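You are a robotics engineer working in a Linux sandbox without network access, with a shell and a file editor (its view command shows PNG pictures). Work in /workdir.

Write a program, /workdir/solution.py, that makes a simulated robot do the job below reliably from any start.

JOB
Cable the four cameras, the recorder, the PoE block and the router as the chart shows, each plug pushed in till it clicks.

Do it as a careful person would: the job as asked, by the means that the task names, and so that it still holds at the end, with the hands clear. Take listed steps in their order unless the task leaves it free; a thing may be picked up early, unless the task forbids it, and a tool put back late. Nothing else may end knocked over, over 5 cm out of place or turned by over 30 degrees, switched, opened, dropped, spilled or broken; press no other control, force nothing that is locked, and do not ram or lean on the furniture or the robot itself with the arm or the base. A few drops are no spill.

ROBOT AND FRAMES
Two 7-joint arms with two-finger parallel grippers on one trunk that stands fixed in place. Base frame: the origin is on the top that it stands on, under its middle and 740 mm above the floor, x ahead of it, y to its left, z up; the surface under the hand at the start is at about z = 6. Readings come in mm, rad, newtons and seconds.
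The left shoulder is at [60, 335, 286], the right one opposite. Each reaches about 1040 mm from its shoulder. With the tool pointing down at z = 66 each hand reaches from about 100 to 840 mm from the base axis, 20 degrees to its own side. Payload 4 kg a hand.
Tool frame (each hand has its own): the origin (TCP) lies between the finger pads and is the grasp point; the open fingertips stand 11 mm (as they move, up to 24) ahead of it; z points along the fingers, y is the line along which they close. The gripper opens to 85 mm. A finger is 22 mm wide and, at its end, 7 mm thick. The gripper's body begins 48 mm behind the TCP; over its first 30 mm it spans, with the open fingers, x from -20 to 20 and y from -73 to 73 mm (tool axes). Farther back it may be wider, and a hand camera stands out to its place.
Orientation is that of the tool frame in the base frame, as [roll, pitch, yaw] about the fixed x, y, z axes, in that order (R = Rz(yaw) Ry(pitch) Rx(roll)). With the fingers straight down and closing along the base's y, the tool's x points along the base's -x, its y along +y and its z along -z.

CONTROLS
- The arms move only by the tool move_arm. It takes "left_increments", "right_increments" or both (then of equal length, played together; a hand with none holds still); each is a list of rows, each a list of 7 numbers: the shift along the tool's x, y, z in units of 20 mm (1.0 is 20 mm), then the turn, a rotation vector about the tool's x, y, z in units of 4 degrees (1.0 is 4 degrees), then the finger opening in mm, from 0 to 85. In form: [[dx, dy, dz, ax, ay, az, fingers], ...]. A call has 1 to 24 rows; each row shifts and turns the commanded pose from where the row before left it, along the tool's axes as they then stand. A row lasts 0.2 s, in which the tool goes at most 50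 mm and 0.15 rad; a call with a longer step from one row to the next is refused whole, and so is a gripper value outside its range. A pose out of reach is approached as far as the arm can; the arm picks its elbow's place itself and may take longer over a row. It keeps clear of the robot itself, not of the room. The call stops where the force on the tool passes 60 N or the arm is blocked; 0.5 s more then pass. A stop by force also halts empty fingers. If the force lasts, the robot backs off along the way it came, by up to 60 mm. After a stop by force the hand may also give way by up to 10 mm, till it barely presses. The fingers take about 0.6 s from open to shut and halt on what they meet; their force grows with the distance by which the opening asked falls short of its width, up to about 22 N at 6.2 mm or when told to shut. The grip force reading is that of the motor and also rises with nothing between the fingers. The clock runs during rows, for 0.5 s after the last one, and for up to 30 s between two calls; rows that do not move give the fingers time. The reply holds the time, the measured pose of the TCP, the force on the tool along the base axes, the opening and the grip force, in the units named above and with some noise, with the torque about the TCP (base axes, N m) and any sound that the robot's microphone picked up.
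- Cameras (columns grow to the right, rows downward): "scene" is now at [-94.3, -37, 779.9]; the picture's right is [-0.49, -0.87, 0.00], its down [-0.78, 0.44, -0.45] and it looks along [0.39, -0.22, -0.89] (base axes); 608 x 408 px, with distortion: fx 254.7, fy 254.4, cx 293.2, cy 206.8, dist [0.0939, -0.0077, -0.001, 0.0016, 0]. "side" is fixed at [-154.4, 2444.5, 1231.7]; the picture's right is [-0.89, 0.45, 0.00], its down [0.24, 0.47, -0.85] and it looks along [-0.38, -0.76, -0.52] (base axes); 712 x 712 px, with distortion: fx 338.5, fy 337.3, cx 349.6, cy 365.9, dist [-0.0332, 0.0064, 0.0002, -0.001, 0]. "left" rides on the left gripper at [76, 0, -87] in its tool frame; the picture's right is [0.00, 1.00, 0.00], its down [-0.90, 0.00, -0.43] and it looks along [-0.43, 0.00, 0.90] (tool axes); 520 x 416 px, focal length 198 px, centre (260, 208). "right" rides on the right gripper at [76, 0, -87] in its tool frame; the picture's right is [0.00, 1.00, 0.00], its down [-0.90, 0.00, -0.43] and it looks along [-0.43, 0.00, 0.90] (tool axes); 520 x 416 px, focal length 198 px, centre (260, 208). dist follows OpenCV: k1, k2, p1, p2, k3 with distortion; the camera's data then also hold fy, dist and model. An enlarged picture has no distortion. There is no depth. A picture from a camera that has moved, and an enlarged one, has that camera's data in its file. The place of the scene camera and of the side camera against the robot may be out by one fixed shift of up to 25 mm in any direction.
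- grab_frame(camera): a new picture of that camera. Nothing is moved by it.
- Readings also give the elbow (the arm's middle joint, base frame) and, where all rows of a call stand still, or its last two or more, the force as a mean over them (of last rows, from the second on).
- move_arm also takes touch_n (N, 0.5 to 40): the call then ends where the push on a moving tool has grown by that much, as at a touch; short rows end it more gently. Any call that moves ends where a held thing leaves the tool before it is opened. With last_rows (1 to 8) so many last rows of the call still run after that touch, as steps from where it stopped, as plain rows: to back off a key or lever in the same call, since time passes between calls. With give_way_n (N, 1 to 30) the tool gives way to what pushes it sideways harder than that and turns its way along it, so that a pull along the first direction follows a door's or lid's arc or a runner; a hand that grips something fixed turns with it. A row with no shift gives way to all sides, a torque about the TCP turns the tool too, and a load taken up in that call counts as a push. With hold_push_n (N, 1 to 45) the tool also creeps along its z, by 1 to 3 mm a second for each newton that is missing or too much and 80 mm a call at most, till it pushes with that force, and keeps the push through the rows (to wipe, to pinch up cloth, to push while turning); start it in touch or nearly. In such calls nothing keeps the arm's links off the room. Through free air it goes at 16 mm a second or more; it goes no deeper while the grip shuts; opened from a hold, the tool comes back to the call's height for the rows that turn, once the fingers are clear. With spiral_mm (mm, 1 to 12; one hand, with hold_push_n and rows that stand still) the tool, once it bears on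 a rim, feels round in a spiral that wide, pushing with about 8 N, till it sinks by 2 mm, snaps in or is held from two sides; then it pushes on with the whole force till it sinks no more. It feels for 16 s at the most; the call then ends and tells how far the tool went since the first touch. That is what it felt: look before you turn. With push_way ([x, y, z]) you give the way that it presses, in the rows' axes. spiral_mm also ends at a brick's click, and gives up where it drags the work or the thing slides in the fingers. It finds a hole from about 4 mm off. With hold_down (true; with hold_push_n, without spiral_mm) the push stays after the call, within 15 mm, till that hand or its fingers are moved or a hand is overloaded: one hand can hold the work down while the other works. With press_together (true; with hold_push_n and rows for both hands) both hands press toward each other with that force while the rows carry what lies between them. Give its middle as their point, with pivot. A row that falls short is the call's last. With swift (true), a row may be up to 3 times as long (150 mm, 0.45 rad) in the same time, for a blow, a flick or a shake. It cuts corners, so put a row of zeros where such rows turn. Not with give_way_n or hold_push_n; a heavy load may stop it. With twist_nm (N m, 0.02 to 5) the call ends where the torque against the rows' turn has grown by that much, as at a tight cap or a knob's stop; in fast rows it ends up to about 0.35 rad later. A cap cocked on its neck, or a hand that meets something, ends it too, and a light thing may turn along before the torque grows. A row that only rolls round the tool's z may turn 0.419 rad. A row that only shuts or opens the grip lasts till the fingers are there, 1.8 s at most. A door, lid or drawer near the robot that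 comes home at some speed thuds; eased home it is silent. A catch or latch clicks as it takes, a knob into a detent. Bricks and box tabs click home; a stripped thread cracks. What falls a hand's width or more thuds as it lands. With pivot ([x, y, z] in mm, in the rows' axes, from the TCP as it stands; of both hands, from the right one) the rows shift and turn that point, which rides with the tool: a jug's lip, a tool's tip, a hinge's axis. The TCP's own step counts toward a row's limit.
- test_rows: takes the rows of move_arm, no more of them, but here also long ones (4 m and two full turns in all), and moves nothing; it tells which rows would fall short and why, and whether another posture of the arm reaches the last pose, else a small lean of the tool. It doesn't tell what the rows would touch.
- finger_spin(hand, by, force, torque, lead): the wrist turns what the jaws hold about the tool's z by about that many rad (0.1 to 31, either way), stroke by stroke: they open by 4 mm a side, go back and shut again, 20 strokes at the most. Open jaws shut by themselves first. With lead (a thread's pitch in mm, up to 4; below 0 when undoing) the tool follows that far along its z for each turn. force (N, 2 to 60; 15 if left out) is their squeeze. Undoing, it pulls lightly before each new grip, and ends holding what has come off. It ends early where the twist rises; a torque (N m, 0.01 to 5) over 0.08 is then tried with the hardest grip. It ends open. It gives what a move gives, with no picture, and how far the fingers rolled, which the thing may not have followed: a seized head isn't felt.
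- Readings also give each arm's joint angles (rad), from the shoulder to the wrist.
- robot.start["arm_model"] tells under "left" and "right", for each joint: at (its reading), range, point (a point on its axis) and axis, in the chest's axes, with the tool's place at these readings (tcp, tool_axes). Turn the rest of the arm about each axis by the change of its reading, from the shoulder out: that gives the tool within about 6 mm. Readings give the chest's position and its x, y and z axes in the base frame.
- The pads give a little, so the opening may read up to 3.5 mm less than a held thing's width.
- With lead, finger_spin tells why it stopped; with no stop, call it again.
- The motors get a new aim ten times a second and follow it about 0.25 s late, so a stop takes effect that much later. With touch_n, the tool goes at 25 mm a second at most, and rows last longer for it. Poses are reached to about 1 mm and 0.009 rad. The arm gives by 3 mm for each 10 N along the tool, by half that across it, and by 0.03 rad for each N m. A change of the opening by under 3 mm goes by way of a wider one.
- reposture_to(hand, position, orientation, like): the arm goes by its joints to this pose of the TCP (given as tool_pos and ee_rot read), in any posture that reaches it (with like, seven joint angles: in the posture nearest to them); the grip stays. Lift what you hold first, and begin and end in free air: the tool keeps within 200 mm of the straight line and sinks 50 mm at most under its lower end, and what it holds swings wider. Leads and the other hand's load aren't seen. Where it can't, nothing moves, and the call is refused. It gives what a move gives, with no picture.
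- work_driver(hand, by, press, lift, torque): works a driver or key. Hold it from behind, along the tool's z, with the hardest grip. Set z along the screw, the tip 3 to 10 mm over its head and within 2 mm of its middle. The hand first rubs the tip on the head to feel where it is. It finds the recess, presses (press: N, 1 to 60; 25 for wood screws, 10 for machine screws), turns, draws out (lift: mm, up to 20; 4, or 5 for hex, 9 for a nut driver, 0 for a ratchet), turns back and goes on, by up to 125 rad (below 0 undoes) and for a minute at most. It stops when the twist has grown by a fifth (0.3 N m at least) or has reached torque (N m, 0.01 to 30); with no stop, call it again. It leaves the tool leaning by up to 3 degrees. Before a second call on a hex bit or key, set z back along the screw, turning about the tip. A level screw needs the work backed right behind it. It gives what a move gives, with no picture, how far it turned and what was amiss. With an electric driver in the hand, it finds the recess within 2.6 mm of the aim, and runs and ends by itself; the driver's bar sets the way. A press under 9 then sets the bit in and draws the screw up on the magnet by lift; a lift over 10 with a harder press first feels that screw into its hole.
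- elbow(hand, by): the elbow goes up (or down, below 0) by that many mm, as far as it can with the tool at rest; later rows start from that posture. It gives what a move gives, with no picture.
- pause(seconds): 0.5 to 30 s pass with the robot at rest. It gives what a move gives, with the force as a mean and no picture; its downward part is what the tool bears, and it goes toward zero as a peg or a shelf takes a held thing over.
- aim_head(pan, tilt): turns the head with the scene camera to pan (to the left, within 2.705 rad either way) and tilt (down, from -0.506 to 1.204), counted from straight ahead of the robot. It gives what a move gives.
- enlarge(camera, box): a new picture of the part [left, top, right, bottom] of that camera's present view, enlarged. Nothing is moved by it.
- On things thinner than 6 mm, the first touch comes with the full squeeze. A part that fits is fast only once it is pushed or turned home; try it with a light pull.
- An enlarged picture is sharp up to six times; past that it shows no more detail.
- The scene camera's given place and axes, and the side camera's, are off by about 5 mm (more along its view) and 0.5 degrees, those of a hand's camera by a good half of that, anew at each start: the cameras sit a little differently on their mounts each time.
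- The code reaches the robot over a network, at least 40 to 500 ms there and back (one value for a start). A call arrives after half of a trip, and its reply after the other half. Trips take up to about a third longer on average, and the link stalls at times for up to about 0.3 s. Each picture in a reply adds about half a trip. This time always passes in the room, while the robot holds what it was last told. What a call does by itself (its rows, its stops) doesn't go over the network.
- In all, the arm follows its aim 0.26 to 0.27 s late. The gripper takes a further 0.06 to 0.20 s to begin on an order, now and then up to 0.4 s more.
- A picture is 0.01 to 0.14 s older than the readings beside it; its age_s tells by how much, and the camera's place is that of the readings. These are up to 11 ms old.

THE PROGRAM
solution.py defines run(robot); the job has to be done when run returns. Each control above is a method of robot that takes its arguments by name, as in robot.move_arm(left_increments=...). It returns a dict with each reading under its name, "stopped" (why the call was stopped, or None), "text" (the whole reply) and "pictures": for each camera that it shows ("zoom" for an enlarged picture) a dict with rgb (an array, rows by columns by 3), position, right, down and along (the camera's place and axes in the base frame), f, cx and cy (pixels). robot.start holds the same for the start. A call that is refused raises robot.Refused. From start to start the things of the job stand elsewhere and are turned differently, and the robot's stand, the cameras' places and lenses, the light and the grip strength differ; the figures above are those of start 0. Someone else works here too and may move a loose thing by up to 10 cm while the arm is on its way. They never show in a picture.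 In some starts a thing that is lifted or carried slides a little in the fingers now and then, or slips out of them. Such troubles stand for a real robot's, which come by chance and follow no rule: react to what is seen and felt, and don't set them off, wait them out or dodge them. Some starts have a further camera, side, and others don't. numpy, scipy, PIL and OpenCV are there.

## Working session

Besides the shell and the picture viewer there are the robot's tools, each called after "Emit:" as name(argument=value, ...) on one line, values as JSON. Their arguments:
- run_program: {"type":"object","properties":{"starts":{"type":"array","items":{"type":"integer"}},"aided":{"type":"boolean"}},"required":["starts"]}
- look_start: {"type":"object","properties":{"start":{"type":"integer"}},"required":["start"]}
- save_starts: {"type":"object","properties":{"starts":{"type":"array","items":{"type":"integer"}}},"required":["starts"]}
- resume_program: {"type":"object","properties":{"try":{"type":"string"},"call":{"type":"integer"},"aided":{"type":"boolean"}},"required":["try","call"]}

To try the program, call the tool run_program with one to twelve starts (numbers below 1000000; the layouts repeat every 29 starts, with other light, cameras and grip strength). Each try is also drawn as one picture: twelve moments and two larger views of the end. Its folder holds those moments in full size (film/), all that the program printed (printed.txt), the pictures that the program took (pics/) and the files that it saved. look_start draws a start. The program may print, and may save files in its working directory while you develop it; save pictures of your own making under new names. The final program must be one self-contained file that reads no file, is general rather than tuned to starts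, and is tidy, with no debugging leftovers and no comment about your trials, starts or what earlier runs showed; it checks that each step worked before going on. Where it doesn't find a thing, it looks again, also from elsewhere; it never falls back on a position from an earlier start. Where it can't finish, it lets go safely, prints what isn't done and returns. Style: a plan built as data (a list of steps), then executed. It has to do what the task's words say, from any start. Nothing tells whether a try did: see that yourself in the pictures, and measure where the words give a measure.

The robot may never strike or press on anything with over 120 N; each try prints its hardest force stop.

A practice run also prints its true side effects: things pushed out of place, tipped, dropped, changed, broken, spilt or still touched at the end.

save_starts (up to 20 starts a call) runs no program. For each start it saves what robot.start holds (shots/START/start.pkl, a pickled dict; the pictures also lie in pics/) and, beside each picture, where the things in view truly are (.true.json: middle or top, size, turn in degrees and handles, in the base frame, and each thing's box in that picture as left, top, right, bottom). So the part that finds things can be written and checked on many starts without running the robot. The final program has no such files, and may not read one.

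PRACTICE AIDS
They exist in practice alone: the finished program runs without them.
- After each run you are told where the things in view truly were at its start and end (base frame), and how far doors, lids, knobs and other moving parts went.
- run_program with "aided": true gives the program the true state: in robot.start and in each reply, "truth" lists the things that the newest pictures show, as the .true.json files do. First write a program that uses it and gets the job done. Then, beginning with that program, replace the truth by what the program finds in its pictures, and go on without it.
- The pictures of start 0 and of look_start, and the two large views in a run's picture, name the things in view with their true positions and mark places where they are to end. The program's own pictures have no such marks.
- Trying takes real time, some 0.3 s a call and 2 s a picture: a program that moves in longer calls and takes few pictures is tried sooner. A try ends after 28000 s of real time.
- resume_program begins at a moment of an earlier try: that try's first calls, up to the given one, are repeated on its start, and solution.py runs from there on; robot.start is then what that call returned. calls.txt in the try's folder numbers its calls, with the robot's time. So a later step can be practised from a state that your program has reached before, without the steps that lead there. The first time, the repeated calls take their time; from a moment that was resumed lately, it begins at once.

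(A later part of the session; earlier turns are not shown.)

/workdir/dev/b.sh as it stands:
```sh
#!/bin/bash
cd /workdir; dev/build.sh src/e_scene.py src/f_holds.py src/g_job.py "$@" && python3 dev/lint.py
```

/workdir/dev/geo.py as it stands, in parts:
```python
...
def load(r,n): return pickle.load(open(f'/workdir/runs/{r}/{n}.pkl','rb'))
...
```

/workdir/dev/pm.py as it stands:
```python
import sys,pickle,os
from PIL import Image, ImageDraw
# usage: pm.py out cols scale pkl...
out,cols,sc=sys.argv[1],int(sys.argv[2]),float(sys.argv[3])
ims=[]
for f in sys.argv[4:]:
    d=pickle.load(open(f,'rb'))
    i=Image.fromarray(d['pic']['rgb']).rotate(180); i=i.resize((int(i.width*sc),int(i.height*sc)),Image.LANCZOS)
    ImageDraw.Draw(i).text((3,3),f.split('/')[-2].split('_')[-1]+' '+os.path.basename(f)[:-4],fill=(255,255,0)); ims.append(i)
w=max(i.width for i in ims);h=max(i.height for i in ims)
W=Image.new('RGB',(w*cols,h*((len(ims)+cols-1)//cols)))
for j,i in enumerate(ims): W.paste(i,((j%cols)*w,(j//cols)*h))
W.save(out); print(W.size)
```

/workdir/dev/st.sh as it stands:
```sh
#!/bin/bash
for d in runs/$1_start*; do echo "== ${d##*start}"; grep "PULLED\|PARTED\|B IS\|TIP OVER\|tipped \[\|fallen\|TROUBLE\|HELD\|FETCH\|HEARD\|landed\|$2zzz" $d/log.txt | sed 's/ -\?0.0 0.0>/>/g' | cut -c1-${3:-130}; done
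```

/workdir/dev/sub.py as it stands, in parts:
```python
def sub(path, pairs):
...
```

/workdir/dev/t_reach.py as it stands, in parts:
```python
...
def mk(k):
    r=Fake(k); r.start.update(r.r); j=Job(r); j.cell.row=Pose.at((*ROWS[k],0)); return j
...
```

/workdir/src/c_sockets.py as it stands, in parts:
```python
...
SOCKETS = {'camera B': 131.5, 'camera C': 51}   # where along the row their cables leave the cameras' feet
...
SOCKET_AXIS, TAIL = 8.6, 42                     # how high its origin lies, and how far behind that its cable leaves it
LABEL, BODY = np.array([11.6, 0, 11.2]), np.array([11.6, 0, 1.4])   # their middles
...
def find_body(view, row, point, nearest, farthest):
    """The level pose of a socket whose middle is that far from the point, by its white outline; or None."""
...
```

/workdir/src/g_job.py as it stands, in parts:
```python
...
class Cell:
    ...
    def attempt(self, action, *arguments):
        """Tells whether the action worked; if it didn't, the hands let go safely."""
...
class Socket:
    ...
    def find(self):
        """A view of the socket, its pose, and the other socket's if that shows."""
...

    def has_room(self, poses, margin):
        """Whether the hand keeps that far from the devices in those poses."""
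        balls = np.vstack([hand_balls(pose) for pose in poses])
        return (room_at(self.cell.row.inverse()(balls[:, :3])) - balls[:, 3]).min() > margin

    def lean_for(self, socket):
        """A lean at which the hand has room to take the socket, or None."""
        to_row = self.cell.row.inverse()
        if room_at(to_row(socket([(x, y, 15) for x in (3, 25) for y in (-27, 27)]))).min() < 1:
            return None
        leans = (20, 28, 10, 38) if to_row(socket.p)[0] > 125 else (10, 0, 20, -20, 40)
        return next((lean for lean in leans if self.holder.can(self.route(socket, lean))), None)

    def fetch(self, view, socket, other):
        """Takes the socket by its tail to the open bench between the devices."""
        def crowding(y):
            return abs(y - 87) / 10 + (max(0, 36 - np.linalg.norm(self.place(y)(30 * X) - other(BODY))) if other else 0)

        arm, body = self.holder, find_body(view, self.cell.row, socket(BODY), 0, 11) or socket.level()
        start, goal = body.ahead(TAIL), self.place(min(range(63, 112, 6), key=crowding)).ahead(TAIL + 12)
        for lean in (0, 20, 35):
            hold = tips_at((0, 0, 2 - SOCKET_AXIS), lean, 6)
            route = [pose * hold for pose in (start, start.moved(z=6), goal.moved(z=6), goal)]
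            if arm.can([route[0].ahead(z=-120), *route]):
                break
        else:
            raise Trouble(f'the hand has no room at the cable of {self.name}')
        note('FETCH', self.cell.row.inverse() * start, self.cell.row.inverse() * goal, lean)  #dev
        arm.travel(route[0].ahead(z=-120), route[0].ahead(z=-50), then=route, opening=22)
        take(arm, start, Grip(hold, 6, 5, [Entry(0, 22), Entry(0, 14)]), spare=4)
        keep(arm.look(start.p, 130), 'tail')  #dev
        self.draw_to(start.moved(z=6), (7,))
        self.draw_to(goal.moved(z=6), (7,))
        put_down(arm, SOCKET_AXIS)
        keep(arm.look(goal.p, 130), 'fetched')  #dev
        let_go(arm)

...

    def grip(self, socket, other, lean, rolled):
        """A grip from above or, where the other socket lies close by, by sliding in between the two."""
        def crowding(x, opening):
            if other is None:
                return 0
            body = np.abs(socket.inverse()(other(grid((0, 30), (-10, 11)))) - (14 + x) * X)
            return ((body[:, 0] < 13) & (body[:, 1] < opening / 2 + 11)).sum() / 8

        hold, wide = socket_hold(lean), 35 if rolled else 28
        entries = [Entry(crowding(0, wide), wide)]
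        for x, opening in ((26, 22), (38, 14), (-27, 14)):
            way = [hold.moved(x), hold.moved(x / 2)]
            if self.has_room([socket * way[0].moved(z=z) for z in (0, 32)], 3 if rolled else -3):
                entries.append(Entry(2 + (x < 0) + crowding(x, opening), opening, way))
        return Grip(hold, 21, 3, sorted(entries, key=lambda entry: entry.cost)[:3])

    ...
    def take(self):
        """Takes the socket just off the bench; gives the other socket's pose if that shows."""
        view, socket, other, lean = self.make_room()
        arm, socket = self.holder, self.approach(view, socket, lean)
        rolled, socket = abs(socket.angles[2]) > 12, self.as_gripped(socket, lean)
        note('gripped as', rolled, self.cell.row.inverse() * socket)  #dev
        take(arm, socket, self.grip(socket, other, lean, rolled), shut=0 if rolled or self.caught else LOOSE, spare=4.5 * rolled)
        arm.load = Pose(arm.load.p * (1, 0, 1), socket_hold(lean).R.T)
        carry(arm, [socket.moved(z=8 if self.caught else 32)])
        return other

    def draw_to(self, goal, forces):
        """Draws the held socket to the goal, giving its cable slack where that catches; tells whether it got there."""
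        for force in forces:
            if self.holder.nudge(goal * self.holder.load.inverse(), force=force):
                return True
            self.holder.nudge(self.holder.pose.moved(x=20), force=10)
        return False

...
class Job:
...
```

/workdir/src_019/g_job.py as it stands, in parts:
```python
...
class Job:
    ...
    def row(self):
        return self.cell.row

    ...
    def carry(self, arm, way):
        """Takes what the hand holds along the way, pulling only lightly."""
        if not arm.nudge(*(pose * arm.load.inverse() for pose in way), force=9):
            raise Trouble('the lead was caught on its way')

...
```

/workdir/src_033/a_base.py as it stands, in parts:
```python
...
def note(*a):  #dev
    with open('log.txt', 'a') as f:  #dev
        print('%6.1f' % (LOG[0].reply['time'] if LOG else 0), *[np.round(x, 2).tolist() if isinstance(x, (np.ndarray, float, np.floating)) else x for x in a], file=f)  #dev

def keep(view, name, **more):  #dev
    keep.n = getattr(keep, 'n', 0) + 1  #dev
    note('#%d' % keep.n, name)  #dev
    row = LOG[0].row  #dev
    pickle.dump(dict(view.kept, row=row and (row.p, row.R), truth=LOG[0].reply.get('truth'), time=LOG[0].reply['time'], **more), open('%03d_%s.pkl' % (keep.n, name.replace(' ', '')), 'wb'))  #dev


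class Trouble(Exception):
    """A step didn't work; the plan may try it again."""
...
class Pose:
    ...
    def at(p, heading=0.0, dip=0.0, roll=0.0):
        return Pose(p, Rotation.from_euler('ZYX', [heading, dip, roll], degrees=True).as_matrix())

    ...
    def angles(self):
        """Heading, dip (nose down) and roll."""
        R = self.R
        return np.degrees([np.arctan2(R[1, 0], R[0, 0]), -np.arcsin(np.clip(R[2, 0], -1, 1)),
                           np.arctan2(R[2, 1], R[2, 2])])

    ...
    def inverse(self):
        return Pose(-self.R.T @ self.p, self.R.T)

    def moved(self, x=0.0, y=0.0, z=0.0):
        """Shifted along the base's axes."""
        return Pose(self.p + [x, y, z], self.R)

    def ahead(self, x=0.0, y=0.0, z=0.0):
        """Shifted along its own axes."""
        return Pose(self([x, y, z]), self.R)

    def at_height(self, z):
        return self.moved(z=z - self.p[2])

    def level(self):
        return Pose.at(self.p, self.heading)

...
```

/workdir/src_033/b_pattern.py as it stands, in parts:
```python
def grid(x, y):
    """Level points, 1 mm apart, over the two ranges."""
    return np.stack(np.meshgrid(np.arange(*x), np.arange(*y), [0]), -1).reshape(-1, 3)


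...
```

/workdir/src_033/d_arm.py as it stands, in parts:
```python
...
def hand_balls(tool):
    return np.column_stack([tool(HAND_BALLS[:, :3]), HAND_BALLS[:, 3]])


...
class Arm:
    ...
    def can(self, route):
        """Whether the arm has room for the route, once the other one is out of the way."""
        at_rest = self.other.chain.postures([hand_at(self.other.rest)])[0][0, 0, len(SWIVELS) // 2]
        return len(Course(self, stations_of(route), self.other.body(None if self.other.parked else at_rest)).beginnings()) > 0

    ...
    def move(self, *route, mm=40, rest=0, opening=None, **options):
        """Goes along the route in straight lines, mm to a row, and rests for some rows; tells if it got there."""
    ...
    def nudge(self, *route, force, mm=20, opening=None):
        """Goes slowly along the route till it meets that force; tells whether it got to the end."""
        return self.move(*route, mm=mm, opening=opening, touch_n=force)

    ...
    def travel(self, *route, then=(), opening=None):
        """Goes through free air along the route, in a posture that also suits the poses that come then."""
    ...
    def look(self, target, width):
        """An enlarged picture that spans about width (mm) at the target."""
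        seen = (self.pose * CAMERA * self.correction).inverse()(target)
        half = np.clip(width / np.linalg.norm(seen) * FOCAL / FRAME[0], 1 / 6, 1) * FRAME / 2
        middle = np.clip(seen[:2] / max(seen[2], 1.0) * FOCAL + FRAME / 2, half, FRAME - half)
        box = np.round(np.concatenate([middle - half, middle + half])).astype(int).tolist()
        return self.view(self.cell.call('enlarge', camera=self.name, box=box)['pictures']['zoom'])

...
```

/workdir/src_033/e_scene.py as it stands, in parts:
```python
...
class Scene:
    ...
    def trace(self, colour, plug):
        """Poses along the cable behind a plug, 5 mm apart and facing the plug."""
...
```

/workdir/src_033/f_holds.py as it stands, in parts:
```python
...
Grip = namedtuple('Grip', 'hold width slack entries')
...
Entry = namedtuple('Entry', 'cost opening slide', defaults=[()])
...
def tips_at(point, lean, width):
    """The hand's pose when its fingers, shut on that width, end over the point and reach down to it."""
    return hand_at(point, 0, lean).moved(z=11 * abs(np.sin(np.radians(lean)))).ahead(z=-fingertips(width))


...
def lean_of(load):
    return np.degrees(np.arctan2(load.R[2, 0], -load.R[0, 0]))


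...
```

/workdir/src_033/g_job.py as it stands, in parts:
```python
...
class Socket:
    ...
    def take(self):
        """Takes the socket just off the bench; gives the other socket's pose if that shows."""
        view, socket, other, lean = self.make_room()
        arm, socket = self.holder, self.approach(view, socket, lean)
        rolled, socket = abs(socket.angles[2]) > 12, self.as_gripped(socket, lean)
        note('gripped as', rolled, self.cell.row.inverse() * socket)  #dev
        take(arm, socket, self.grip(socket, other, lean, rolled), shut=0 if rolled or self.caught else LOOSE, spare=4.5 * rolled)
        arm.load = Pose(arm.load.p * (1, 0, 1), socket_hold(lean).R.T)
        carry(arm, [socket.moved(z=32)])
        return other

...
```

View /workdir/v/a.png

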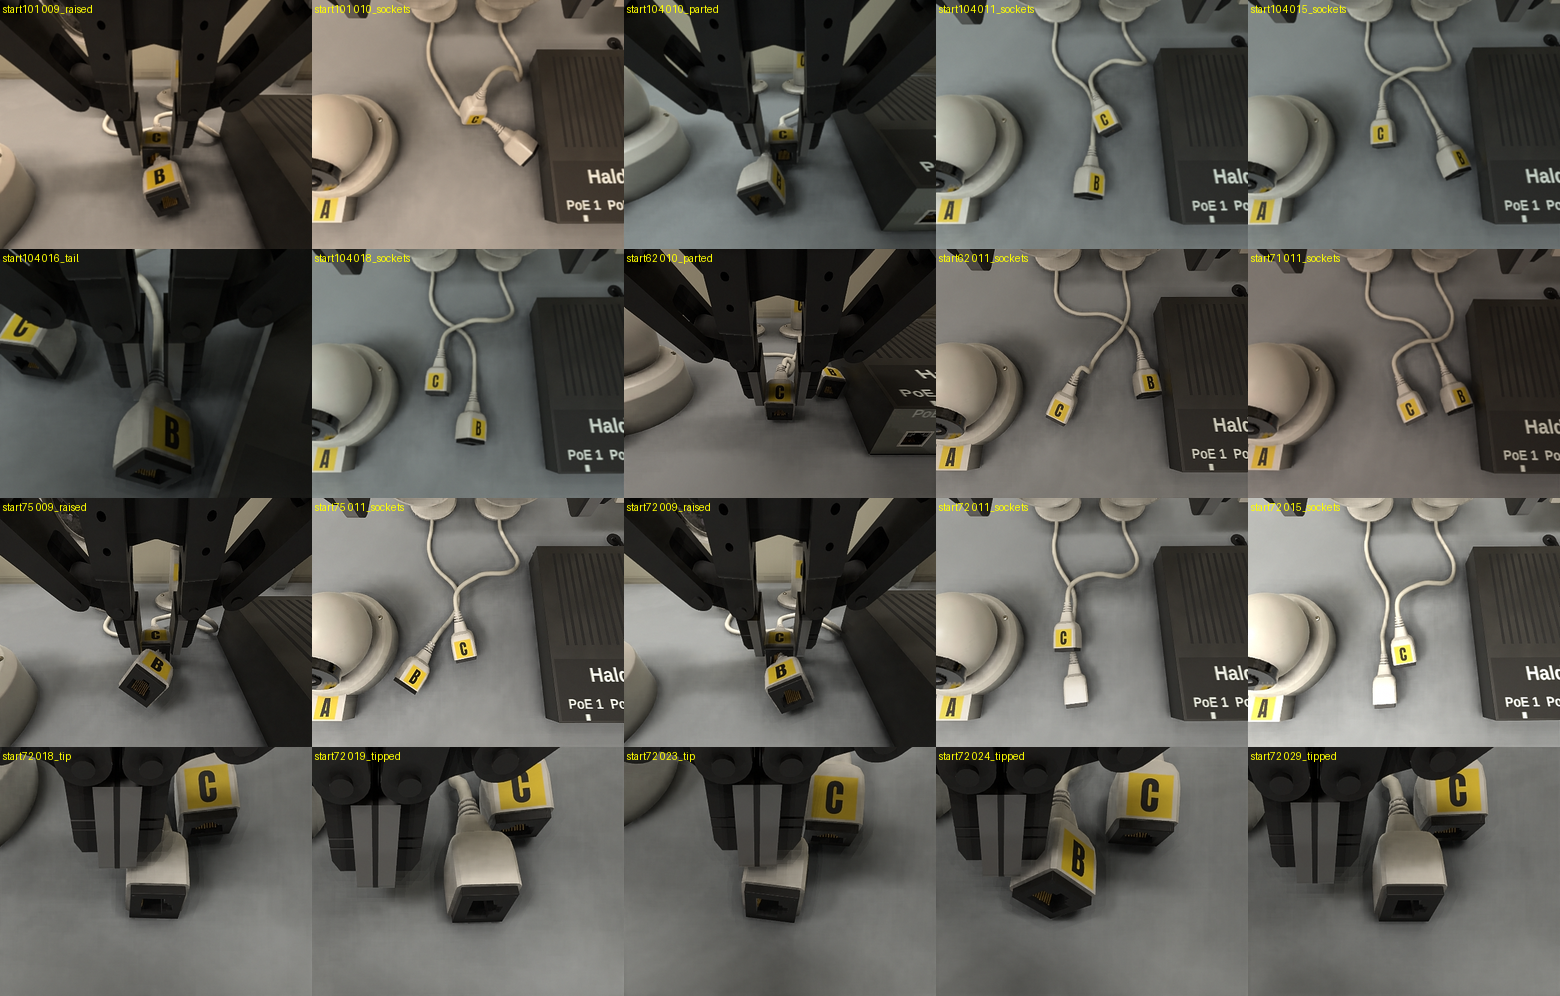

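```bash
cd /workdir
cat > /tmp/e.py <<'EOF'
exec(open('dev/sub.py').read())
s=open('src/g_job.py').read()
a=s.index('    def fetch(self'); b=s.index('    def grip(self, socket')
s=s[:a]+'''    def rolled(self, tail, hold, rolls, other):
        """The tail's pose at the first of those rolls for which the hand has room, or None."""
        poses = (tail * Pose.at((0, 0, 0), roll=roll) for roll in rolls)
        return next((pose for pose in poses if self.has_room([pose * hold], 1, other)), None)

    def fetch(self, view, socket, other):
        """Takes the socket by its round tail to the open bench; the hand rolls meanwhile to right one that has fallen."""
        arm, side = self.holder, round(socket.angles[2] / 90)
        tail = (find_body(view, self.cell.row, socket(BODY), 0, 11) or socket.level()).ahead(TAIL).at_height(10.5)
        places = [self.place(y) * Pose.at((14, 0, 0), heading).ahead(TAIL, 0, 4)
                  for y in range(51, 124, 6) for heading in {0, 15 * side, 30 * side}]
        places = [place for place in places if other is None or cdist(place(grid((-40, 0), (0, 1))), self.line_of(other)).min() > 30]
        moves = []
        for lean in (0, 20, 35):
            hold = tips_at((0, 0, -4), lean, 6)
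            start = self.rolled(tail, hold, side * np.arange(25, -26, -5) if side else (0, -10, 10, -20, 20), other)
            for place in places if start else ():
                goal = self.rolled(place, hold, side * np.arange(-45, 1, 5) if side else (start.angles[2], 0), other)
                if goal:
                    worth = side * (start.angles[2] - goal.angles[2]) - abs(self.cell.row.inverse()(goal.p)[1] - 87) / 5 - lean / 5
                    moves.append((worth, start, goal, hold))
        for _, start, goal, hold in sorted(moves, key=lambda move: -move[0]):
            route = [pose * hold for pose in (start.moved(z=130), start.ahead(z=40), start, start.moved(z=8), goal.moved(z=8), goal)]
            if arm.can(route):
                break
        else:
            raise Trouble(f'the hand has no room at the cable of {self.name}')
        note('FETCH', self.cell.row.inverse() * start, self.cell.row.inverse() * goal, lean_of(hold.inverse()))  #dev
        arm.travel(*route[:2], then=route[2:], opening=18)
        take(arm, start, Grip(hold, 6, 3, [Entry(0, 18), Entry(0, 12)]), spare=4)
        keep(arm.look(start.p, 130), 'tail')  #dev
        self.draw_to(start.moved(z=8), (7,))
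        self.draw_to(goal.moved(z=8), (7,))
        arm.nudge(goal * arm.load.inverse(), force=2.5, mm=2.5)
        keep(arm.look(goal.p, 130), 'fetched')  #dev
        arm.grip(13)
        arm.load = None
        keep(arm.look(goal.p, 130), 'opened')  #dev
        arm.nudge(arm.aim.ahead(z=-40), force=8)

    def make_room(self):
        """Finds the socket, and fetches it till the hand can take it; gives what find does, and the hand's lean."""
        for moves_left in (3, 2, 1, 0):
            view, socket, other = self.find()
            lean = self.lean_for(socket) if abs(socket.angles[2]) < 80 else None
            if lean is not None:
                return view, socket, other, lean
            if moves_left:
                self.fetch(view, socket, other)
        raise Trouble(f'the hand cannot get at the socket of {self.name}')

'''+s[b:]
open('src/g_job.py','w').write(s)
sub('src/g_job.py',[("        carry(arm, [socket.moved(z=8 if self.caught else 32)])\n","        carry(arm, [socket.moved(z=32)])\n"),
('''    def has_room(self, poses, margin):
        """Whether the hand keeps that far from the devices in those poses."""
        balls = np.vstack([hand_balls(pose) for pose in poses])
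''','''    def line_of(self, other):
        """Points along the other socket, and along its plug if it has that."""
        return other(grid((-45 if self.cell.seated & SOCKETS.keys() else 0, 45), (0, 1)))

    def has_room(self, poses, margin, other=None):
        """Whether the hand keeps that far from the devices in those poses, and its knuckles off the other socket."""
        balls = np.vstack([hand_balls(pose) for pose in poses])
        if other and (cdist(balls[:-2, :3], self.line_of(other)[:-15]).min(1) - balls[:-2, 3]).min() < 10:
            return False
''')])
EOF
python3 /tmp/e.py; cat > src/z_res.py <<'EOF'


def run(robot):
    global CAP
    import os, glob
    CAP = robot.start['time'] + 200
    job = Job(robot); cell = job.cell
    d = pickle.load(open(sorted(glob.glob('/workdir/runs/033_start%s/*_sockets.pkl' % re.findall(r'start(\d+)', os.getcwd())[0]))[0], 'rb'))
    cell.row = cell.left.row = Pose(*d['row']); cell.left.correction, cell.left.shift = Pose(*d['corr']), d['shift']
    cell.right.parked = True
    B = cell.sockets['camera B']
    def room():
        view, socket, other, lean = B.make_room()
        note('B IS', cell.row.inverse() * socket)
    cell.attempt(room)
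    note('END')
EOF
dev/b.sh src/z_res.py; python3 - <<'EOF'
import pickle
for r,t in (('033_start72',204),('033_start75',108),('034_start72',190)):
    f=open(f'/workdir/runs/{r}/trace.pkl','rb')
    while True:
        n,c,a,rep=pickle.load(f)
        if t-9<rep['time']<t+1: print(r,n,c,rep['time'],rep['left_tool_pos'],rep['left_opening'])
        if rep['time']>t+1: break
EOF
```

```text
undefined set()
unused defs set()
unknown self/arm attrs set()
unused globals set()
033_start72 92 move_arm 196.2 [441.5, 158.9, 36.8] 30.4
033_start72 93 move_arm 202.2 [439.0, 159.3, 147.8] 30.4
033_start72 94 move_arm 204.3 [510.0, 137.4, 191.9] 85.2
033_start75 66 move_arm 100.7 [389.6, 107.9, 57.9] 21.0
033_start75 67 move_arm 102.3 [387.9, 107.4, 57.8] 30.0
033_start75 68 move_arm 106.9 [388.0, 108.2, 150.3] 30.0
033_start75 69 move_arm 108.8 [460.4, 93.3, 189.3] 85.2
034_start72 84 move_arm 181.2 [434.9, 121.4, 33.3] 30.4
034_start72 85 move_arm 184.0 [434.6, 123.1, 79.7] 30.4
034_start72 86 move_arm 188.2 [434.3, 121.9, 152.0] 30.4
034_start72 87 move_arm 190.1 [509.4, 142.3, 191.0] 85.1
```

```bash
cd /workdir && cat dev/t_lock.py | head -30
```

```text
exec(open('/workdir/dev/t_reach.py').read().split("if __name__")[0])
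def traces(run):
    out=[]; f=open(f'/workdir/runs/{run}/trace.pkl','rb')
    while True:
        try: out.append(pickle.load(f))
        except EOFError: return out
def at(run,t):
    k=int(run.split('start')[1])%29; j=mk(k); c=j.cell
    r=[x for x in traces(run) if x[3]['time']<=t+.06][-1][3]
    for h in('left','right'): c.robot.put(h,np.array(r[h+'_joint angles']))
    c.reply=dict(c.robot.r)
    for a in(c.left,c.right): a.aim=a.pose
    return j,c
def why(arm,route):
    co=arm.course(route); q=arm.joints; print('cost',co.cost(q),'best',co.costs[0].min())
    P,E=arm.chain.postures(co.stations); rooms=arm.rooms(P,E,co.stations,arm.other.body()).reshape(-1,*co.postures.shape[:2])
    now=co.nearest(0,q)
    for i,s in enumerate(co.stations):
        now=co.nearest(i,q); print(i,s,now,rooms[:,i,now].round(),co.postures[i,now].round(2),'aim',co.aims[i,now],round(co.costs[i,now])); q=co.postures[i,co.aims[i,now]]
def loud():
    globals()['note']=lambda *a: print(*[np.round(x,2) if isinstance(x,(np.ndarray,float)) else x for x in a])
```

```bash
cd /workdir && cat > dev/t_fetch.py <<'EOF'
exec(open('/workdir/dev/t_lock.py').read())
import time
class Done(Exception): pass
def stop(*a,**k): raise Done
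find_body=lambda *a: None
globals()['note']=lambda *a: print('    ',*[np.round(x,1) if isinstance(x,(np.ndarray,float)) else x for x in a]) if a[0]=='FETCH' else None
for k in map(int,sys.argv[1:]):
    j=mk(k); c=j.cell; B=c.sockets['camera B']; c.left.travel=stop; c.seated={'camera C'}
    for s,o in (((41,36,26,90),(20,118,-15)),((41,36,26,90),(16,88,0)),((16,93,-8,90),(20,54,0)),((16,77,14,90),(20,118,-15)),((12,107,6,90),(20,54,0)),((109,87,-8,90),(20,54,0)),((45,31,40,0),(20,118,-15)),((55,33,10,0),(20,118,-15)),((62,142,-18,0),(20,54,0)),((23,142,-31,90),(20,54,0))):
        so=c.row*Pose.at((*s[:2],8.6),s[2],0,s[3]); ot=c.row*Pose.at((*o[:2],8.6),o[2]); print(k,s,o,end=''); t=time.time()
        try: B.fetch(None,so,ot)
        except Done: pass
        except Trouble as e: print('   ',e)
EOF
python3 dev/t_fetch.py 14 17 2>&1 | tail -30
```

```text
14 (41, 36, 26, 90) (20, 118, -15)     FETCH <78.7 54.4 10.5 | 26.0 -0.0 -5.0> <79.8 51.0 12.6 | 0.0 -0.0 -45.0> 0.0
14 (41, 36, 26, 90) (16, 88, 0)     FETCH <78.7 54.4 10.5 | 26.0 -0.0 -5.0> <79.8 51.0 12.6 | 0.0 -0.0 -45.0> 0.0
14 (16, 93, -8, 90) (20, 54, 0)     FETCH <57.6 87.2 10.5 | -8.0 -0.0 20.0> <66.9 103.9 12.6 | 15.0 -0.0 -30.0> 20.0
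14 (16, 77, 14, 90) (20, 118, -15)     FETCH <56.8 87.2 10.5 | 14.0 -0.0 20.0> <79.8 51.0 12.6 | 0.0 -0.0 -45.0> 0.0
14 (12, 107, 6, 90) (20, 54, 0)     FETCH <53.8 111.4 10.5 | 6.0 -0.0 25.0> <66.9 103.9 12.6 | 15.0 -0.0 -30.0> 20.0
14 (109, 87, -8, 90) (20, 54, 0)     FETCH <150.6 81.2 10.5 | -8.0 -0.0 20.0> <66.9 103.9 12.6 | 15.0 -0.0 -30.0> 20.0
14 (45, 31, 40, 0) (20, 118, -15)     FETCH <77.2 58.0 10.5 | 40.0 -0.0 0.0> <72.2 75.0 12.6 | 0.0 -0.0 0.0> 0.0
14 (55, 33, 10, 0) (20, 118, -15)    the hand has no room at the cable of camera B
14 (62, 142, -18, 0) (20, 54, 0)     FETCH <101.9 129.0 10.5 | -18.0 -0.0 0.0> <69.4 87.0 12.6 | 0.0 -0.0 0.0> 0.0
14 (23, 142, -31, 90) (20, 54, 0)     FETCH <59.0 120.4 10.5 | -31.0 -0.0 25.0> <66.9 103.9 12.6 | 15.0 -0.0 -30.0> 20.0
17 (41, 36, 26, 90) (20, 118, -15)     FETCH <78.7 54.4 10.5 | 26.0 -0.0 -5.0> <79.8 51.0 12.6 | 0.0 -0.0 -45.0> 0.0
17 (41, 36, 26, 90) (16, 88, 0)     FETCH <78.7 54.4 10.5 | 26.0 -0.0 -5.0> <79.8 51.0 12.6 | 0.0 -0.0 -45.0> 0.0
17 (16, 93, -8, 90) (20, 54, 0)     FETCH <57.6 87.2 10.5 | -8.0 -0.0 20.0> <69.4 87.0 12.6 | 0.0 -0.0 -20.0> 20.0
17 (16, 77, 14, 90) (20, 118, -15)     FETCH <56.8 87.2 10.5 | 14.0 -0.0 20.0> <79.8 51.0 12.6 | 0.0 -0.0 -45.0> 0.0
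17 (12, 107, 6, 90) (20, 54, 0)     FETCH <53.8 111.4 10.5 | 6.0 -0.0 25.0> <69.4 87.0 12.6 | 0.0 -0.0 -20.0> 20.0
17 (109, 87, -8, 90) (20, 54, 0)     FETCH <150.6 81.2 10.5 | -8.0 -0.0 20.0> <69.4 87.0 12.6 | 0.0 -0.0 -20.0> 20.0
17 (45, 31, 40, 0) (20, 118, -15)     FETCH <77.2 58.0 10.5 | 40.0 -0.0 0.0> <72.2 75.0 12.6 | 0.0 -0.0 0.0> 0.0
17 (55, 33, 10, 0) (20, 118, -15)    the hand has no room at the cable of camera B
17 (62, 142, -18, 0) (20, 54, 0)     FETCH <101.9 129.0 10.5 | -18.0 -0.0 0.0> <69.4 87.0 12.6 | 0.0 -0.0 0.0> 0.0
17 (23, 142, -31, 90) (20, 54, 0)     FETCH <59.0 120.4 10.5 | -31.0 -0.0 25.0> <69.4 87.0 12.6 | 0.0 -0.0 -20.0> 20.0
```

Emit:
resume_program(try="033_start75", call=68)

```text
start 75: the program ran to its end; ended at 229 s after 74 calls; force stops 0; side effects: none; picture: runs/035_start75/film.png
truly, at the start (base frame, mm): white patch lead middle [149.0, 10.0, 5.0]; first white patch plug middle [255.0, -3.0, 5.0], turned -123.0 degrees; second white patch plug middle [203.0, -82.0, 5.0], turned -124.0 degrees; red patch lead middle [198.0, -241.0, 3.0]; first red patch plug middle [293.0, -194.0, 5.0], turned -89.0 degrees; second red patch plug middle [295.0, -286.0, 5.0], turned -89.0 degrees; orange patch lead middle [160.0, 219.0, 3.0]; first orange patch plug middle [265.0, 231.0, 5.0], turned -109.0 degrees; second orange patch plug middle [235.0, 144.0, 5.0], turned -109.0 degrees; black patch lead middle [104.0, -451.0, 3.0]; first black patch plug middle [198.0, -400.0, 5.0], turned -87.0 degrees; second black patch plug middle [203.0, -492.0, 5.0], turned -87.0 degrees; purple patch lead middle [186.0, -83.0, 3.0]; first purple patch plug middle [289.0, -54.0, 5.0], turned -100.0 degrees; second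 purple patch plug middle [273.0, -144.0, 5.0], turned -100.0 degrees; pink patch lead middle [166.0, -408.0, 5.0]
truly, at the end (base frame, mm): white patch lead middle [149.0, 10.0, 5.0]; first white patch plug middle [255.0, -3.0, 5.0], turned -123.0 degrees; second white patch plug middle [203.0, -82.0, 5.0], turned -124.0 degrees; red patch lead middle [198.0, -241.0, 3.0]; first red patch plug middle [293.0, -194.0, 5.0], turned -89.0 degrees; second red patch plug middle [295.0, -286.0, 5.0], turned -89.0 degrees; orange patch lead middle [160.0, 219.0, 3.0]; first orange patch plug middle [265.0, 231.0, 5.0], turned -109.0 degrees; second orange patch plug middle [235.0, 144.0, 5.0], turned -109.0 degrees; black patch lead middle [104.0, -451.0, 3.0]; first black patch plug middle [198.0, -400.0, 5.0], turned -87.0 degrees; second black patch plug middle [203.0, -492.0, 5.0], turned -87.0 degrees; purple patch lead middle [186.0, -83.0, 3.0]; first purple patch plug middle [289.0, -54.0, 5.0], turned -100.0 degrees; second purple patch plug middle [273.0, -144.0, 5.0], turned -100.0 degrees; pink patch lead middle [166.0, -408.0, 5.0]
```

Emit:
resume_program(try="033_start72", call=93)

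```text
start 72: the program ran to its end; ended at 362 s after 81 calls; force stops 0; side effects: none; picture: runs/036_start72/film.png
truly, at the start (base frame, mm): white patch lead middle [201.0, 116.0, 3.0]; first white patch plug middle [307.0, 128.0, 5.0], turned -109.0 degrees; second white patch plug middle [277.0, 41.0, 5.0], turned -109.0 degrees; red patch lead middle [222.0, -237.0, 4.0]; first red patch plug middle [287.0, -150.0, 5.0], turned -61.0 degrees; second red patch plug middle [326.0, -231.0, 5.0], turned -61.0 degrees; orange patch lead middle [263.0, 286.0, 3.0]; first orange patch plug middle [358.0, 335.0, 5.0], turned -88.0 degrees; second orange patch plug middle [361.0, 243.0, 5.0], turned -88.0 degrees; black patch lead middle [180.0, -392.0, 3.0]; first black patch plug middle [285.0, -408.0, 5.0], turned -124.0 degrees; second black patch plug middle [234.0, -484.0, 5.0], turned -124.0 degrees; purple patch lead middle [245.0, -14.0, 3.0]; first purple patch plug middle [349.0, 24.0, 5.0], turned -99.0 degrees; second purple patch plug middle [334.0, -67.0, 5.0], turned -99.0 degrees; pink patch lead middle [244.0, -315.0, 6.0]
truly, at the end (base frame, mm): white patch lead middle [201.0, 116.0, 3.0]; first white patch plug middle [307.0, 128.0, 5.0], turned -109.0 degrees; second white patch plug middle [277.0, 41.0, 5.0], turned -109.0 degrees; red patch lead middle [222.0, -237.0, 4.0]; first red patch plug middle [287.0, -150.0, 5.0], turned -61.0 degrees; second red patch plug middle [326.0, -231.0, 5.0], turned -61.0 degrees; orange patch lead middle [263.0, 286.0, 3.0]; first orange patch plug middle [358.0, 335.0, 5.0], turned -88.0 degrees; second orange patch plug middle [361.0, 243.0, 5.0], turned -88.0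 degrees; black patch lead middle [180.0, -392.0, 3.0]; first black patch plug middle [285.0, -408.0, 5.0], turned -124.0 degrees; second black patch plug middle [234.0, -484.0, 5.0], turned -124.0 degrees; purple patch lead middle [245.0, -14.0, 3.0]; first purple patch plug middle [349.0, 24.0, 5.0], turned -99.0 degrees; second purple patch plug middle [334.0, -67.0, 5.0], turned -99.0 degrees; pink patch lead middle [244.0, -315.0, 6.0]
```

```bash
cd /workdir; dev/st.sh 035 'take\|touched\|socket <\|'; dev/st.sh 036 'take\|touched\|'; for r in 035_start75 036_start72; do echo $(ls runs/$r/*.pkl | xargs -n1 basename | grep -v "cal\|trace\|survey" | sed 's/.pkl//; s/^0*//; s/_sockets/S/' | tr '\n' ' '); done; python3 dev/pm.py v/a.png 6 0.5 $(for r in 035_start75 036_start72; do ls runs/$r/0*.pkl | awk '/sockets/{if(!p)print;p=1;next}{p=0;print}' | head -12; done)
```

```text
== 75
 108.8 socket <58.3 131.2 10.2 | -6.2 -3.3 38.2> 0.76
 115.5 socket <56.8 124.3 8.5 | -10.8 0.0 1.0> 0.8
 118.6 socket <57.1 122.5 9.1 | -7.2 0.4 -17.4> 0.59
 118.6 fallen <15.3 100.9 8.5 | -11.9> 49 0
 118.6 FETCH <56.4 92.3 10.4 | -11.9 -0.0 20.0> <72.0 78.0 12.6 | 30.0 -0.0 -40.0> 0.0
 132.5 take left 6.8 [0.59, -0.21, -0.1] [0.1, 0.7, 0.1] 2.0
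 153.5 socket <58.2 131.3 10.3 | -6.5 -3.0 38.7> 0.76
 158.7 socket <56.8 124.6 8.5 | -11.4 0.0 0.4> 0.8
 161.7 socket <57.2 122.9 9.1 | -8.3 0.2 -17.7> 0.58
 161.7 fallen <24.9 67.2 8.5 | 6.1> 9 0
 161.7 FETCH <66.6 71.6 10.4 | 6.1 -0.0 15.0> <72.0 78.0 12.6 | 30.0 -0.0 -40.0> 0.0
 183.4 take left 7.7 [-0.5, 0.17, 0.26] [1.0, 0.8, 0.7] 1.9
 197.2 socket <58.5 131.3 10.4 | -6.4 -3.2 39.6> 0.76
 199.5 socket <57.2 124.6 8.5 | -11.3 0.0 1.2> 0.79
 206.4 socket <57.0 122.7 9.1 | -8.2 0.3 -18.2> 0.56
 206.4 fallen <24.4 68.1 8.5 | 6.1> 11 0
 206.4 FETCH <66.2 72.5 10.4 | 6.1 -0.0 20.0> <72.0 78.0 12.6 | 30.0 -0.0 -40.0> 0.0
 213.8 touched [0.26, -2.15, 4.6]
 220.3 touched [0.36, -0.95, 3.2]
 222.9 TROUBLE something lay in the fingers' way
== 72
 216.8 fallen <40.8 35.9 8.4 | 25.9> 132 0
 216.8 FETCH <78.6 54.3 10.3 | 25.9 -0.0 -5.0> <79.8 51.0 12.6 | -0.0 -0.0 -45.0> 0.0
 243.3 take left 7.9 [0.59, -2.51, 0.35] [0.8, -0.1, 0.2] 2.4
 276.3 fallen <40.8 39.4 8.4 | 17.9> 137 0
 276.3 FETCH <80.8 52.3 10.3 | 17.9 -0.0 -5.0> <79.8 51.0 12.6 | -0.0 -0.0 -45.0> 0.0
 291.2 take left 7.4 [0.82, 0.25, 0.55] [0.2, -0.1, 0.1] 2.4
 318.4 fallen <41.8 37.2 8.4 | 19.9> 158 0
 318.4 FETCH <81.3 51.5 10.3 | 19.9 -0.0 -10.0> <79.8 51.0 12.6 | -0.0 -0.0 -45.0> 0.0
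 333.4 take left 7.1 [0.78, -0.6, 0.28] [-0.8, 0.0, 0.2] 2.6
 360.8 TROUBLE the hand cannot get at the socket of camera B
1S 2S 3S 4_tail 5_fetched 6_opened 7S 8S 9S 10_tail 11_fetched 12_opened 13S 14S 15S
1S 2S 3S 4_tail 5_fetched 6_opened 7S 8S 9S 10_tail 11_fetched 12_opened 13S 14S 15S 16_tail 17_fetched 18_opened 19S 20S 21S
(1560, 832)
```

View /workdir/v/a.png

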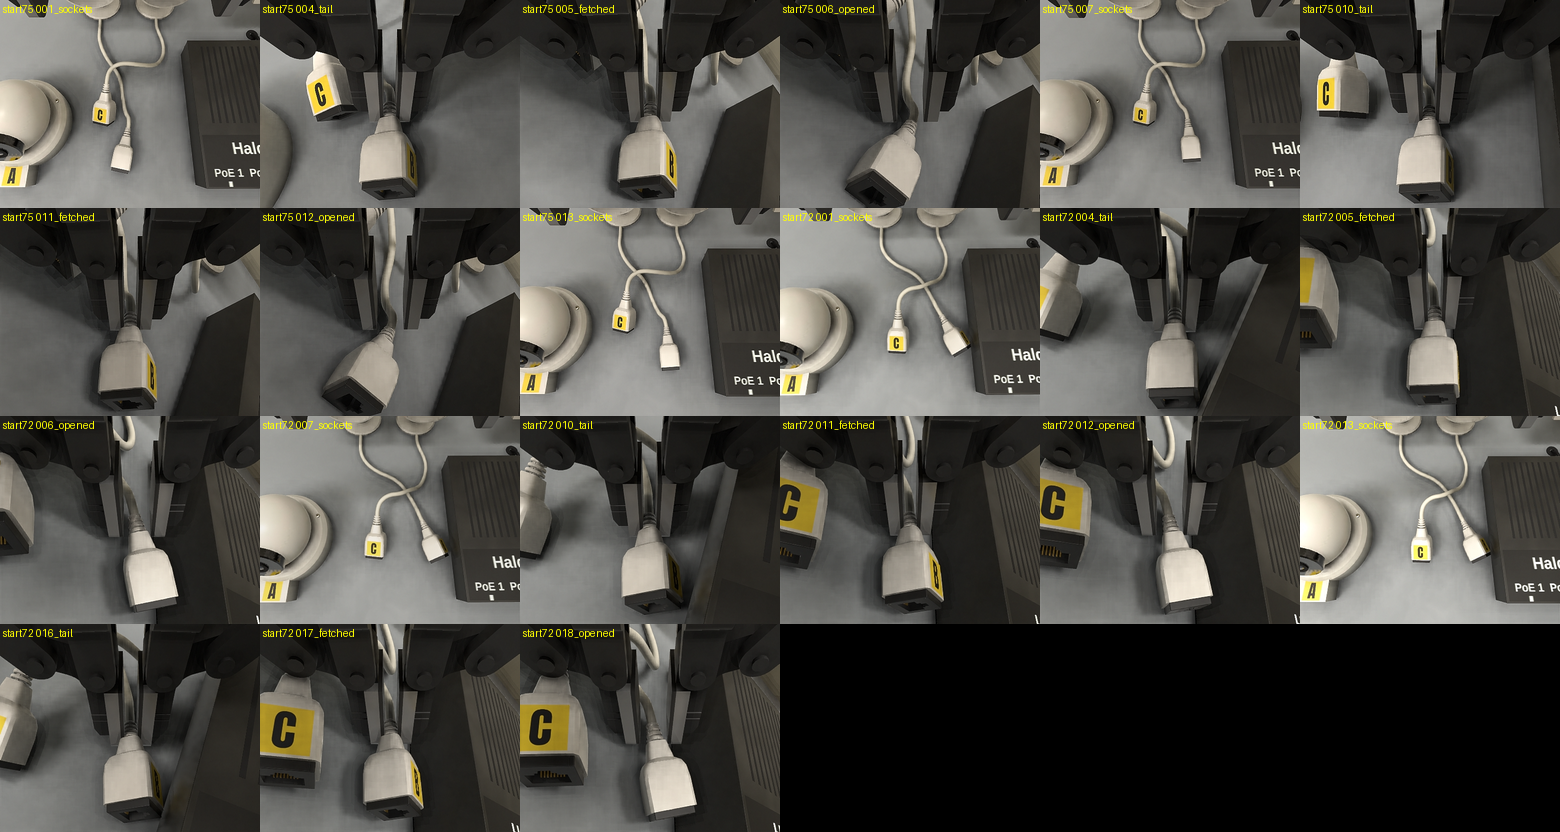

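```bash
cd /workdir
cp src/g_job.py /tmp/g_keep.py; cat > /tmp/e.py <<'EOF'
exec(open('dev/sub.py').read())
sub('src/g_job.py',[("self.place(y) * Pose.at((14, 0, 0), heading)","self.place(y) * Pose.at((95, 0, 0), heading)"),("for moves_left in (3, 2, 1, 0):","for moves_left in (1, 0):")])
EOF
python3 /tmp/e.py; dev/b.sh src/z_res.py; python3 dev/t_fetch.py 17 | head -4; cp /tmp/g_keep.py src/g_job.py
```

```text
undefined set()
unused defs set()
unknown self/arm attrs set()
unused globals set()
17 (41, 36, 26, 90) (20, 118, -15)     FETCH <78.7 54.4 10.5 | 26.0 -0.0 -5.0> <151.7 85.9 12.6 | 15.0 -0.0 -45.0> 0.0
17 (41, 36, 26, 90) (16, 88, 0)     FETCH <78.7 54.4 10.5 | 26.0 -0.0 -5.0> <151.7 85.9 12.6 | 15.0 -0.0 -45.0> 0.0
17 (16, 93, -8, 90) (20, 54, 0)     FETCH <57.6 87.2 10.5 | -8.0 -0.0 20.0> <151.7 85.9 12.6 | 15.0 -0.0 -45.0> 0.0
17 (16, 77, 14, 90) (20, 118, -15)     FETCH <56.8 87.2 10.5 | 14.0 -0.0 20.0> <151.7 85.9 12.6 | 15.0 -0.0 -45.0> 0.0
```

Emit:
resume_program(try="033_start75", call=68)

```text
start 75: the program ran to its end; ended at 155 s after 29 calls; force stops 0; side effects: none; picture: runs/037_start75/film.png
truly, at the start (base frame, mm): white patch lead middle [149.0, 10.0, 5.0]; first white patch plug middle [255.0, -3.0, 5.0], turned -123.0 degrees; second white patch plug middle [203.0, -82.0, 5.0], turned -124.0 degrees; red patch lead middle [198.0, -241.0, 3.0]; first red patch plug middle [293.0, -194.0, 5.0], turned -89.0 degrees; second red patch plug middle [295.0, -286.0, 5.0], turned -89.0 degrees; orange patch lead middle [160.0, 219.0, 3.0]; first orange patch plug middle [265.0, 231.0, 5.0], turned -109.0 degrees; second orange patch plug middle [235.0, 144.0, 5.0], turned -109.0 degrees; black patch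 lead middle [104.0, -451.0, 3.0]; first black patch plug middle [198.0, -400.0, 5.0], turned -87.0 degrees; second black patch plug middle [203.0, -492.0, 5.0], turned -87.0 degrees; purple patch lead middle [186.0, -83.0, 3.0]; first purple patch plug middle [289.0, -54.0, 5.0], turned -100.0 degrees; second purple patch plug middle [273.0, -144.0, 5.0], turned -100.0 degrees; pink patch lead middle [166.0, -408.0, 5.0]
truly, at the end (base frame, mm): white patch lead middle [149.0, 10.0, 5.0]; first white patch plug middle [255.0, -3.0, 5.0], turned -123.0 degrees; second white patch plug middle [203.0, -82.0, 5.0], turned -124.0 degrees; red patch lead middle [198.0, -241.0, 3.0]; first red patch plug middle [293.0, -194.0, 5.0], turned -89.0 degrees; second red patch plug middle [295.0, -286.0, 5.0], turned -89.0 degrees; orange patch lead middle [160.0, 219.0, 3.0]; first orange patch plug middle [265.0, 231.0, 5.0], turned -109.0 degrees; second orange patch plug middle [235.0, 144.0, 5.0], turned -109.0 degrees; black patch lead middle [104.0, -451.0, 3.0]; first black patch plug middle [198.0, -400.0, 5.0], turned -87.0 degrees; second black patch plug middle [203.0, -492.0, 5.0], turned -87.0 degrees; purple patch lead middle [186.0, -83.0, 3.0]; first purple patch plug middle [289.0, -54.0, 5.0], turned -100.0 degrees; second purple patch plug middle [273.0, -144.0, 5.0], turned -100.0 degrees; pink patch lead middle [166.0, -408.0, 5.0]
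```

Emit:
resume_program(try="033_start72", call=93)

```text
start 72: the program ran to its end; ended at 255 s after 27 calls; force stops 0; side effects: none; picture: runs/038_start72/film.png
truly, at the start (base frame, mm): white patch lead middle [201.0, 116.0, 3.0]; first white patch plug middle [307.0, 128.0, 5.0], turned -109.0 degrees; second white patch plug middle [277.0, 41.0, 5.0], turned -109.0 degrees; red patch lead middle [222.0, -237.0, 4.0]; first red patch plug middle [287.0, -150.0, 5.0], turned -61.0 degrees; second red patch plug middle [326.0, -231.0, 5.0], turned -61.0 degrees; orange patch lead middle [263.0, 286.0, 3.0]; first orange patch plug middle [358.0, 335.0, 5.0], turned -88.0 degrees; second orange patch plug middle [361.0, 243.0, 5.0], turned -88.0 degrees; black patch lead middle [180.0, -392.0, 3.0]; first black patch plug middle [285.0, -408.0, 5.0], turned -124.0 degrees; second black patch plug middle [234.0, -484.0, 5.0], turned -124.0 degrees; purple patch lead middle [245.0, -14.0, 3.0]; first purple patch plug middle [349.0, 24.0, 5.0], turned -99.0 degrees; second purple patch plug middle [334.0, -67.0, 5.0], turned -99.0 degrees; pink patch lead middle [244.0, -315.0, 6.0]
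truly, at the end (base frame, mm): white patch lead middle [201.0, 116.0, 3.0]; first white patch plug middle [307.0, 128.0, 5.0], turned -109.0 degrees; second white patch plug middle [277.0, 41.0, 5.0], turned -109.0 degrees; red patch lead middle [222.0, -237.0, 4.0]; first red patch plug middle [287.0, -150.0, 5.0], turned -61.0 degrees; second red patch plug middle [326.0, -231.0, 5.0], turned -61.0 degrees; orange patch lead middle [263.0, 286.0, 3.0]; first orange patch plug middle [358.0, 335.0, 5.0], turned -88.0 degrees; second orange patch plug middle [361.0, 243.0, 5.0], turned -88.0 degrees; black patch lead middle [180.0, -392.0, 3.0]; first black patch plug middle [285.0, -408.0, 5.0], turned -124.0 degrees; second black patch plug middle [234.0, -484.0, 5.0], turned -124.0 degrees; purple patch lead middle [245.0, -14.0, 3.0]; first purple patch plug middle [349.0, 24.0, 5.0], turned -99.0 degrees; second purple patch plug middle [334.0, -67.0, 5.0], turned -99.0 degrees; pink patch lead middle [244.0, -315.0, 6.0]
```

```bash
cd /workdir; dev/st.sh 037 'take\|touched\|'; dev/st.sh 038 'take\|touched\|'; python3 dev/pm.py v/a.png 5 0.55 $(for r in 037_start75 038_start72; do ls runs/$r/0*.pkl | awk '/sockets/{if(!p)print;p=1;next}{p=0;print}' | head -5; done)
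```

```text
== 75
 118.6 fallen <15.2 100.9 8.5 | -11.9> 50 0
 118.6 FETCH <56.3 92.2 10.4 | -11.9 -0.0 20.0> <151.7 85.9 12.6 | 15.0 -0.0 -45.0> 0.0
 139.0 take left 7.6 [0.55, 0.01, 0.5] [-0.6, 0.7, -0.7] 2.2
 154.3 B IS <72.1 73.0 8.5 | -11.7>
== 72
 216.8 FETCH <77.5 55.9 10.3 | 29.9 -0.0 -10.0> <150.4 87.0 12.6 | -0.0 -0.0 -10.0> 20.0
 228.6 take left 11.3 [-0.67, 0.33, 0.12] [-0.3, -0.6, 0.1] 2.6
 253.9 B IS <87.9 59.3 8.4 | -3.3>
(1430, 456)
```

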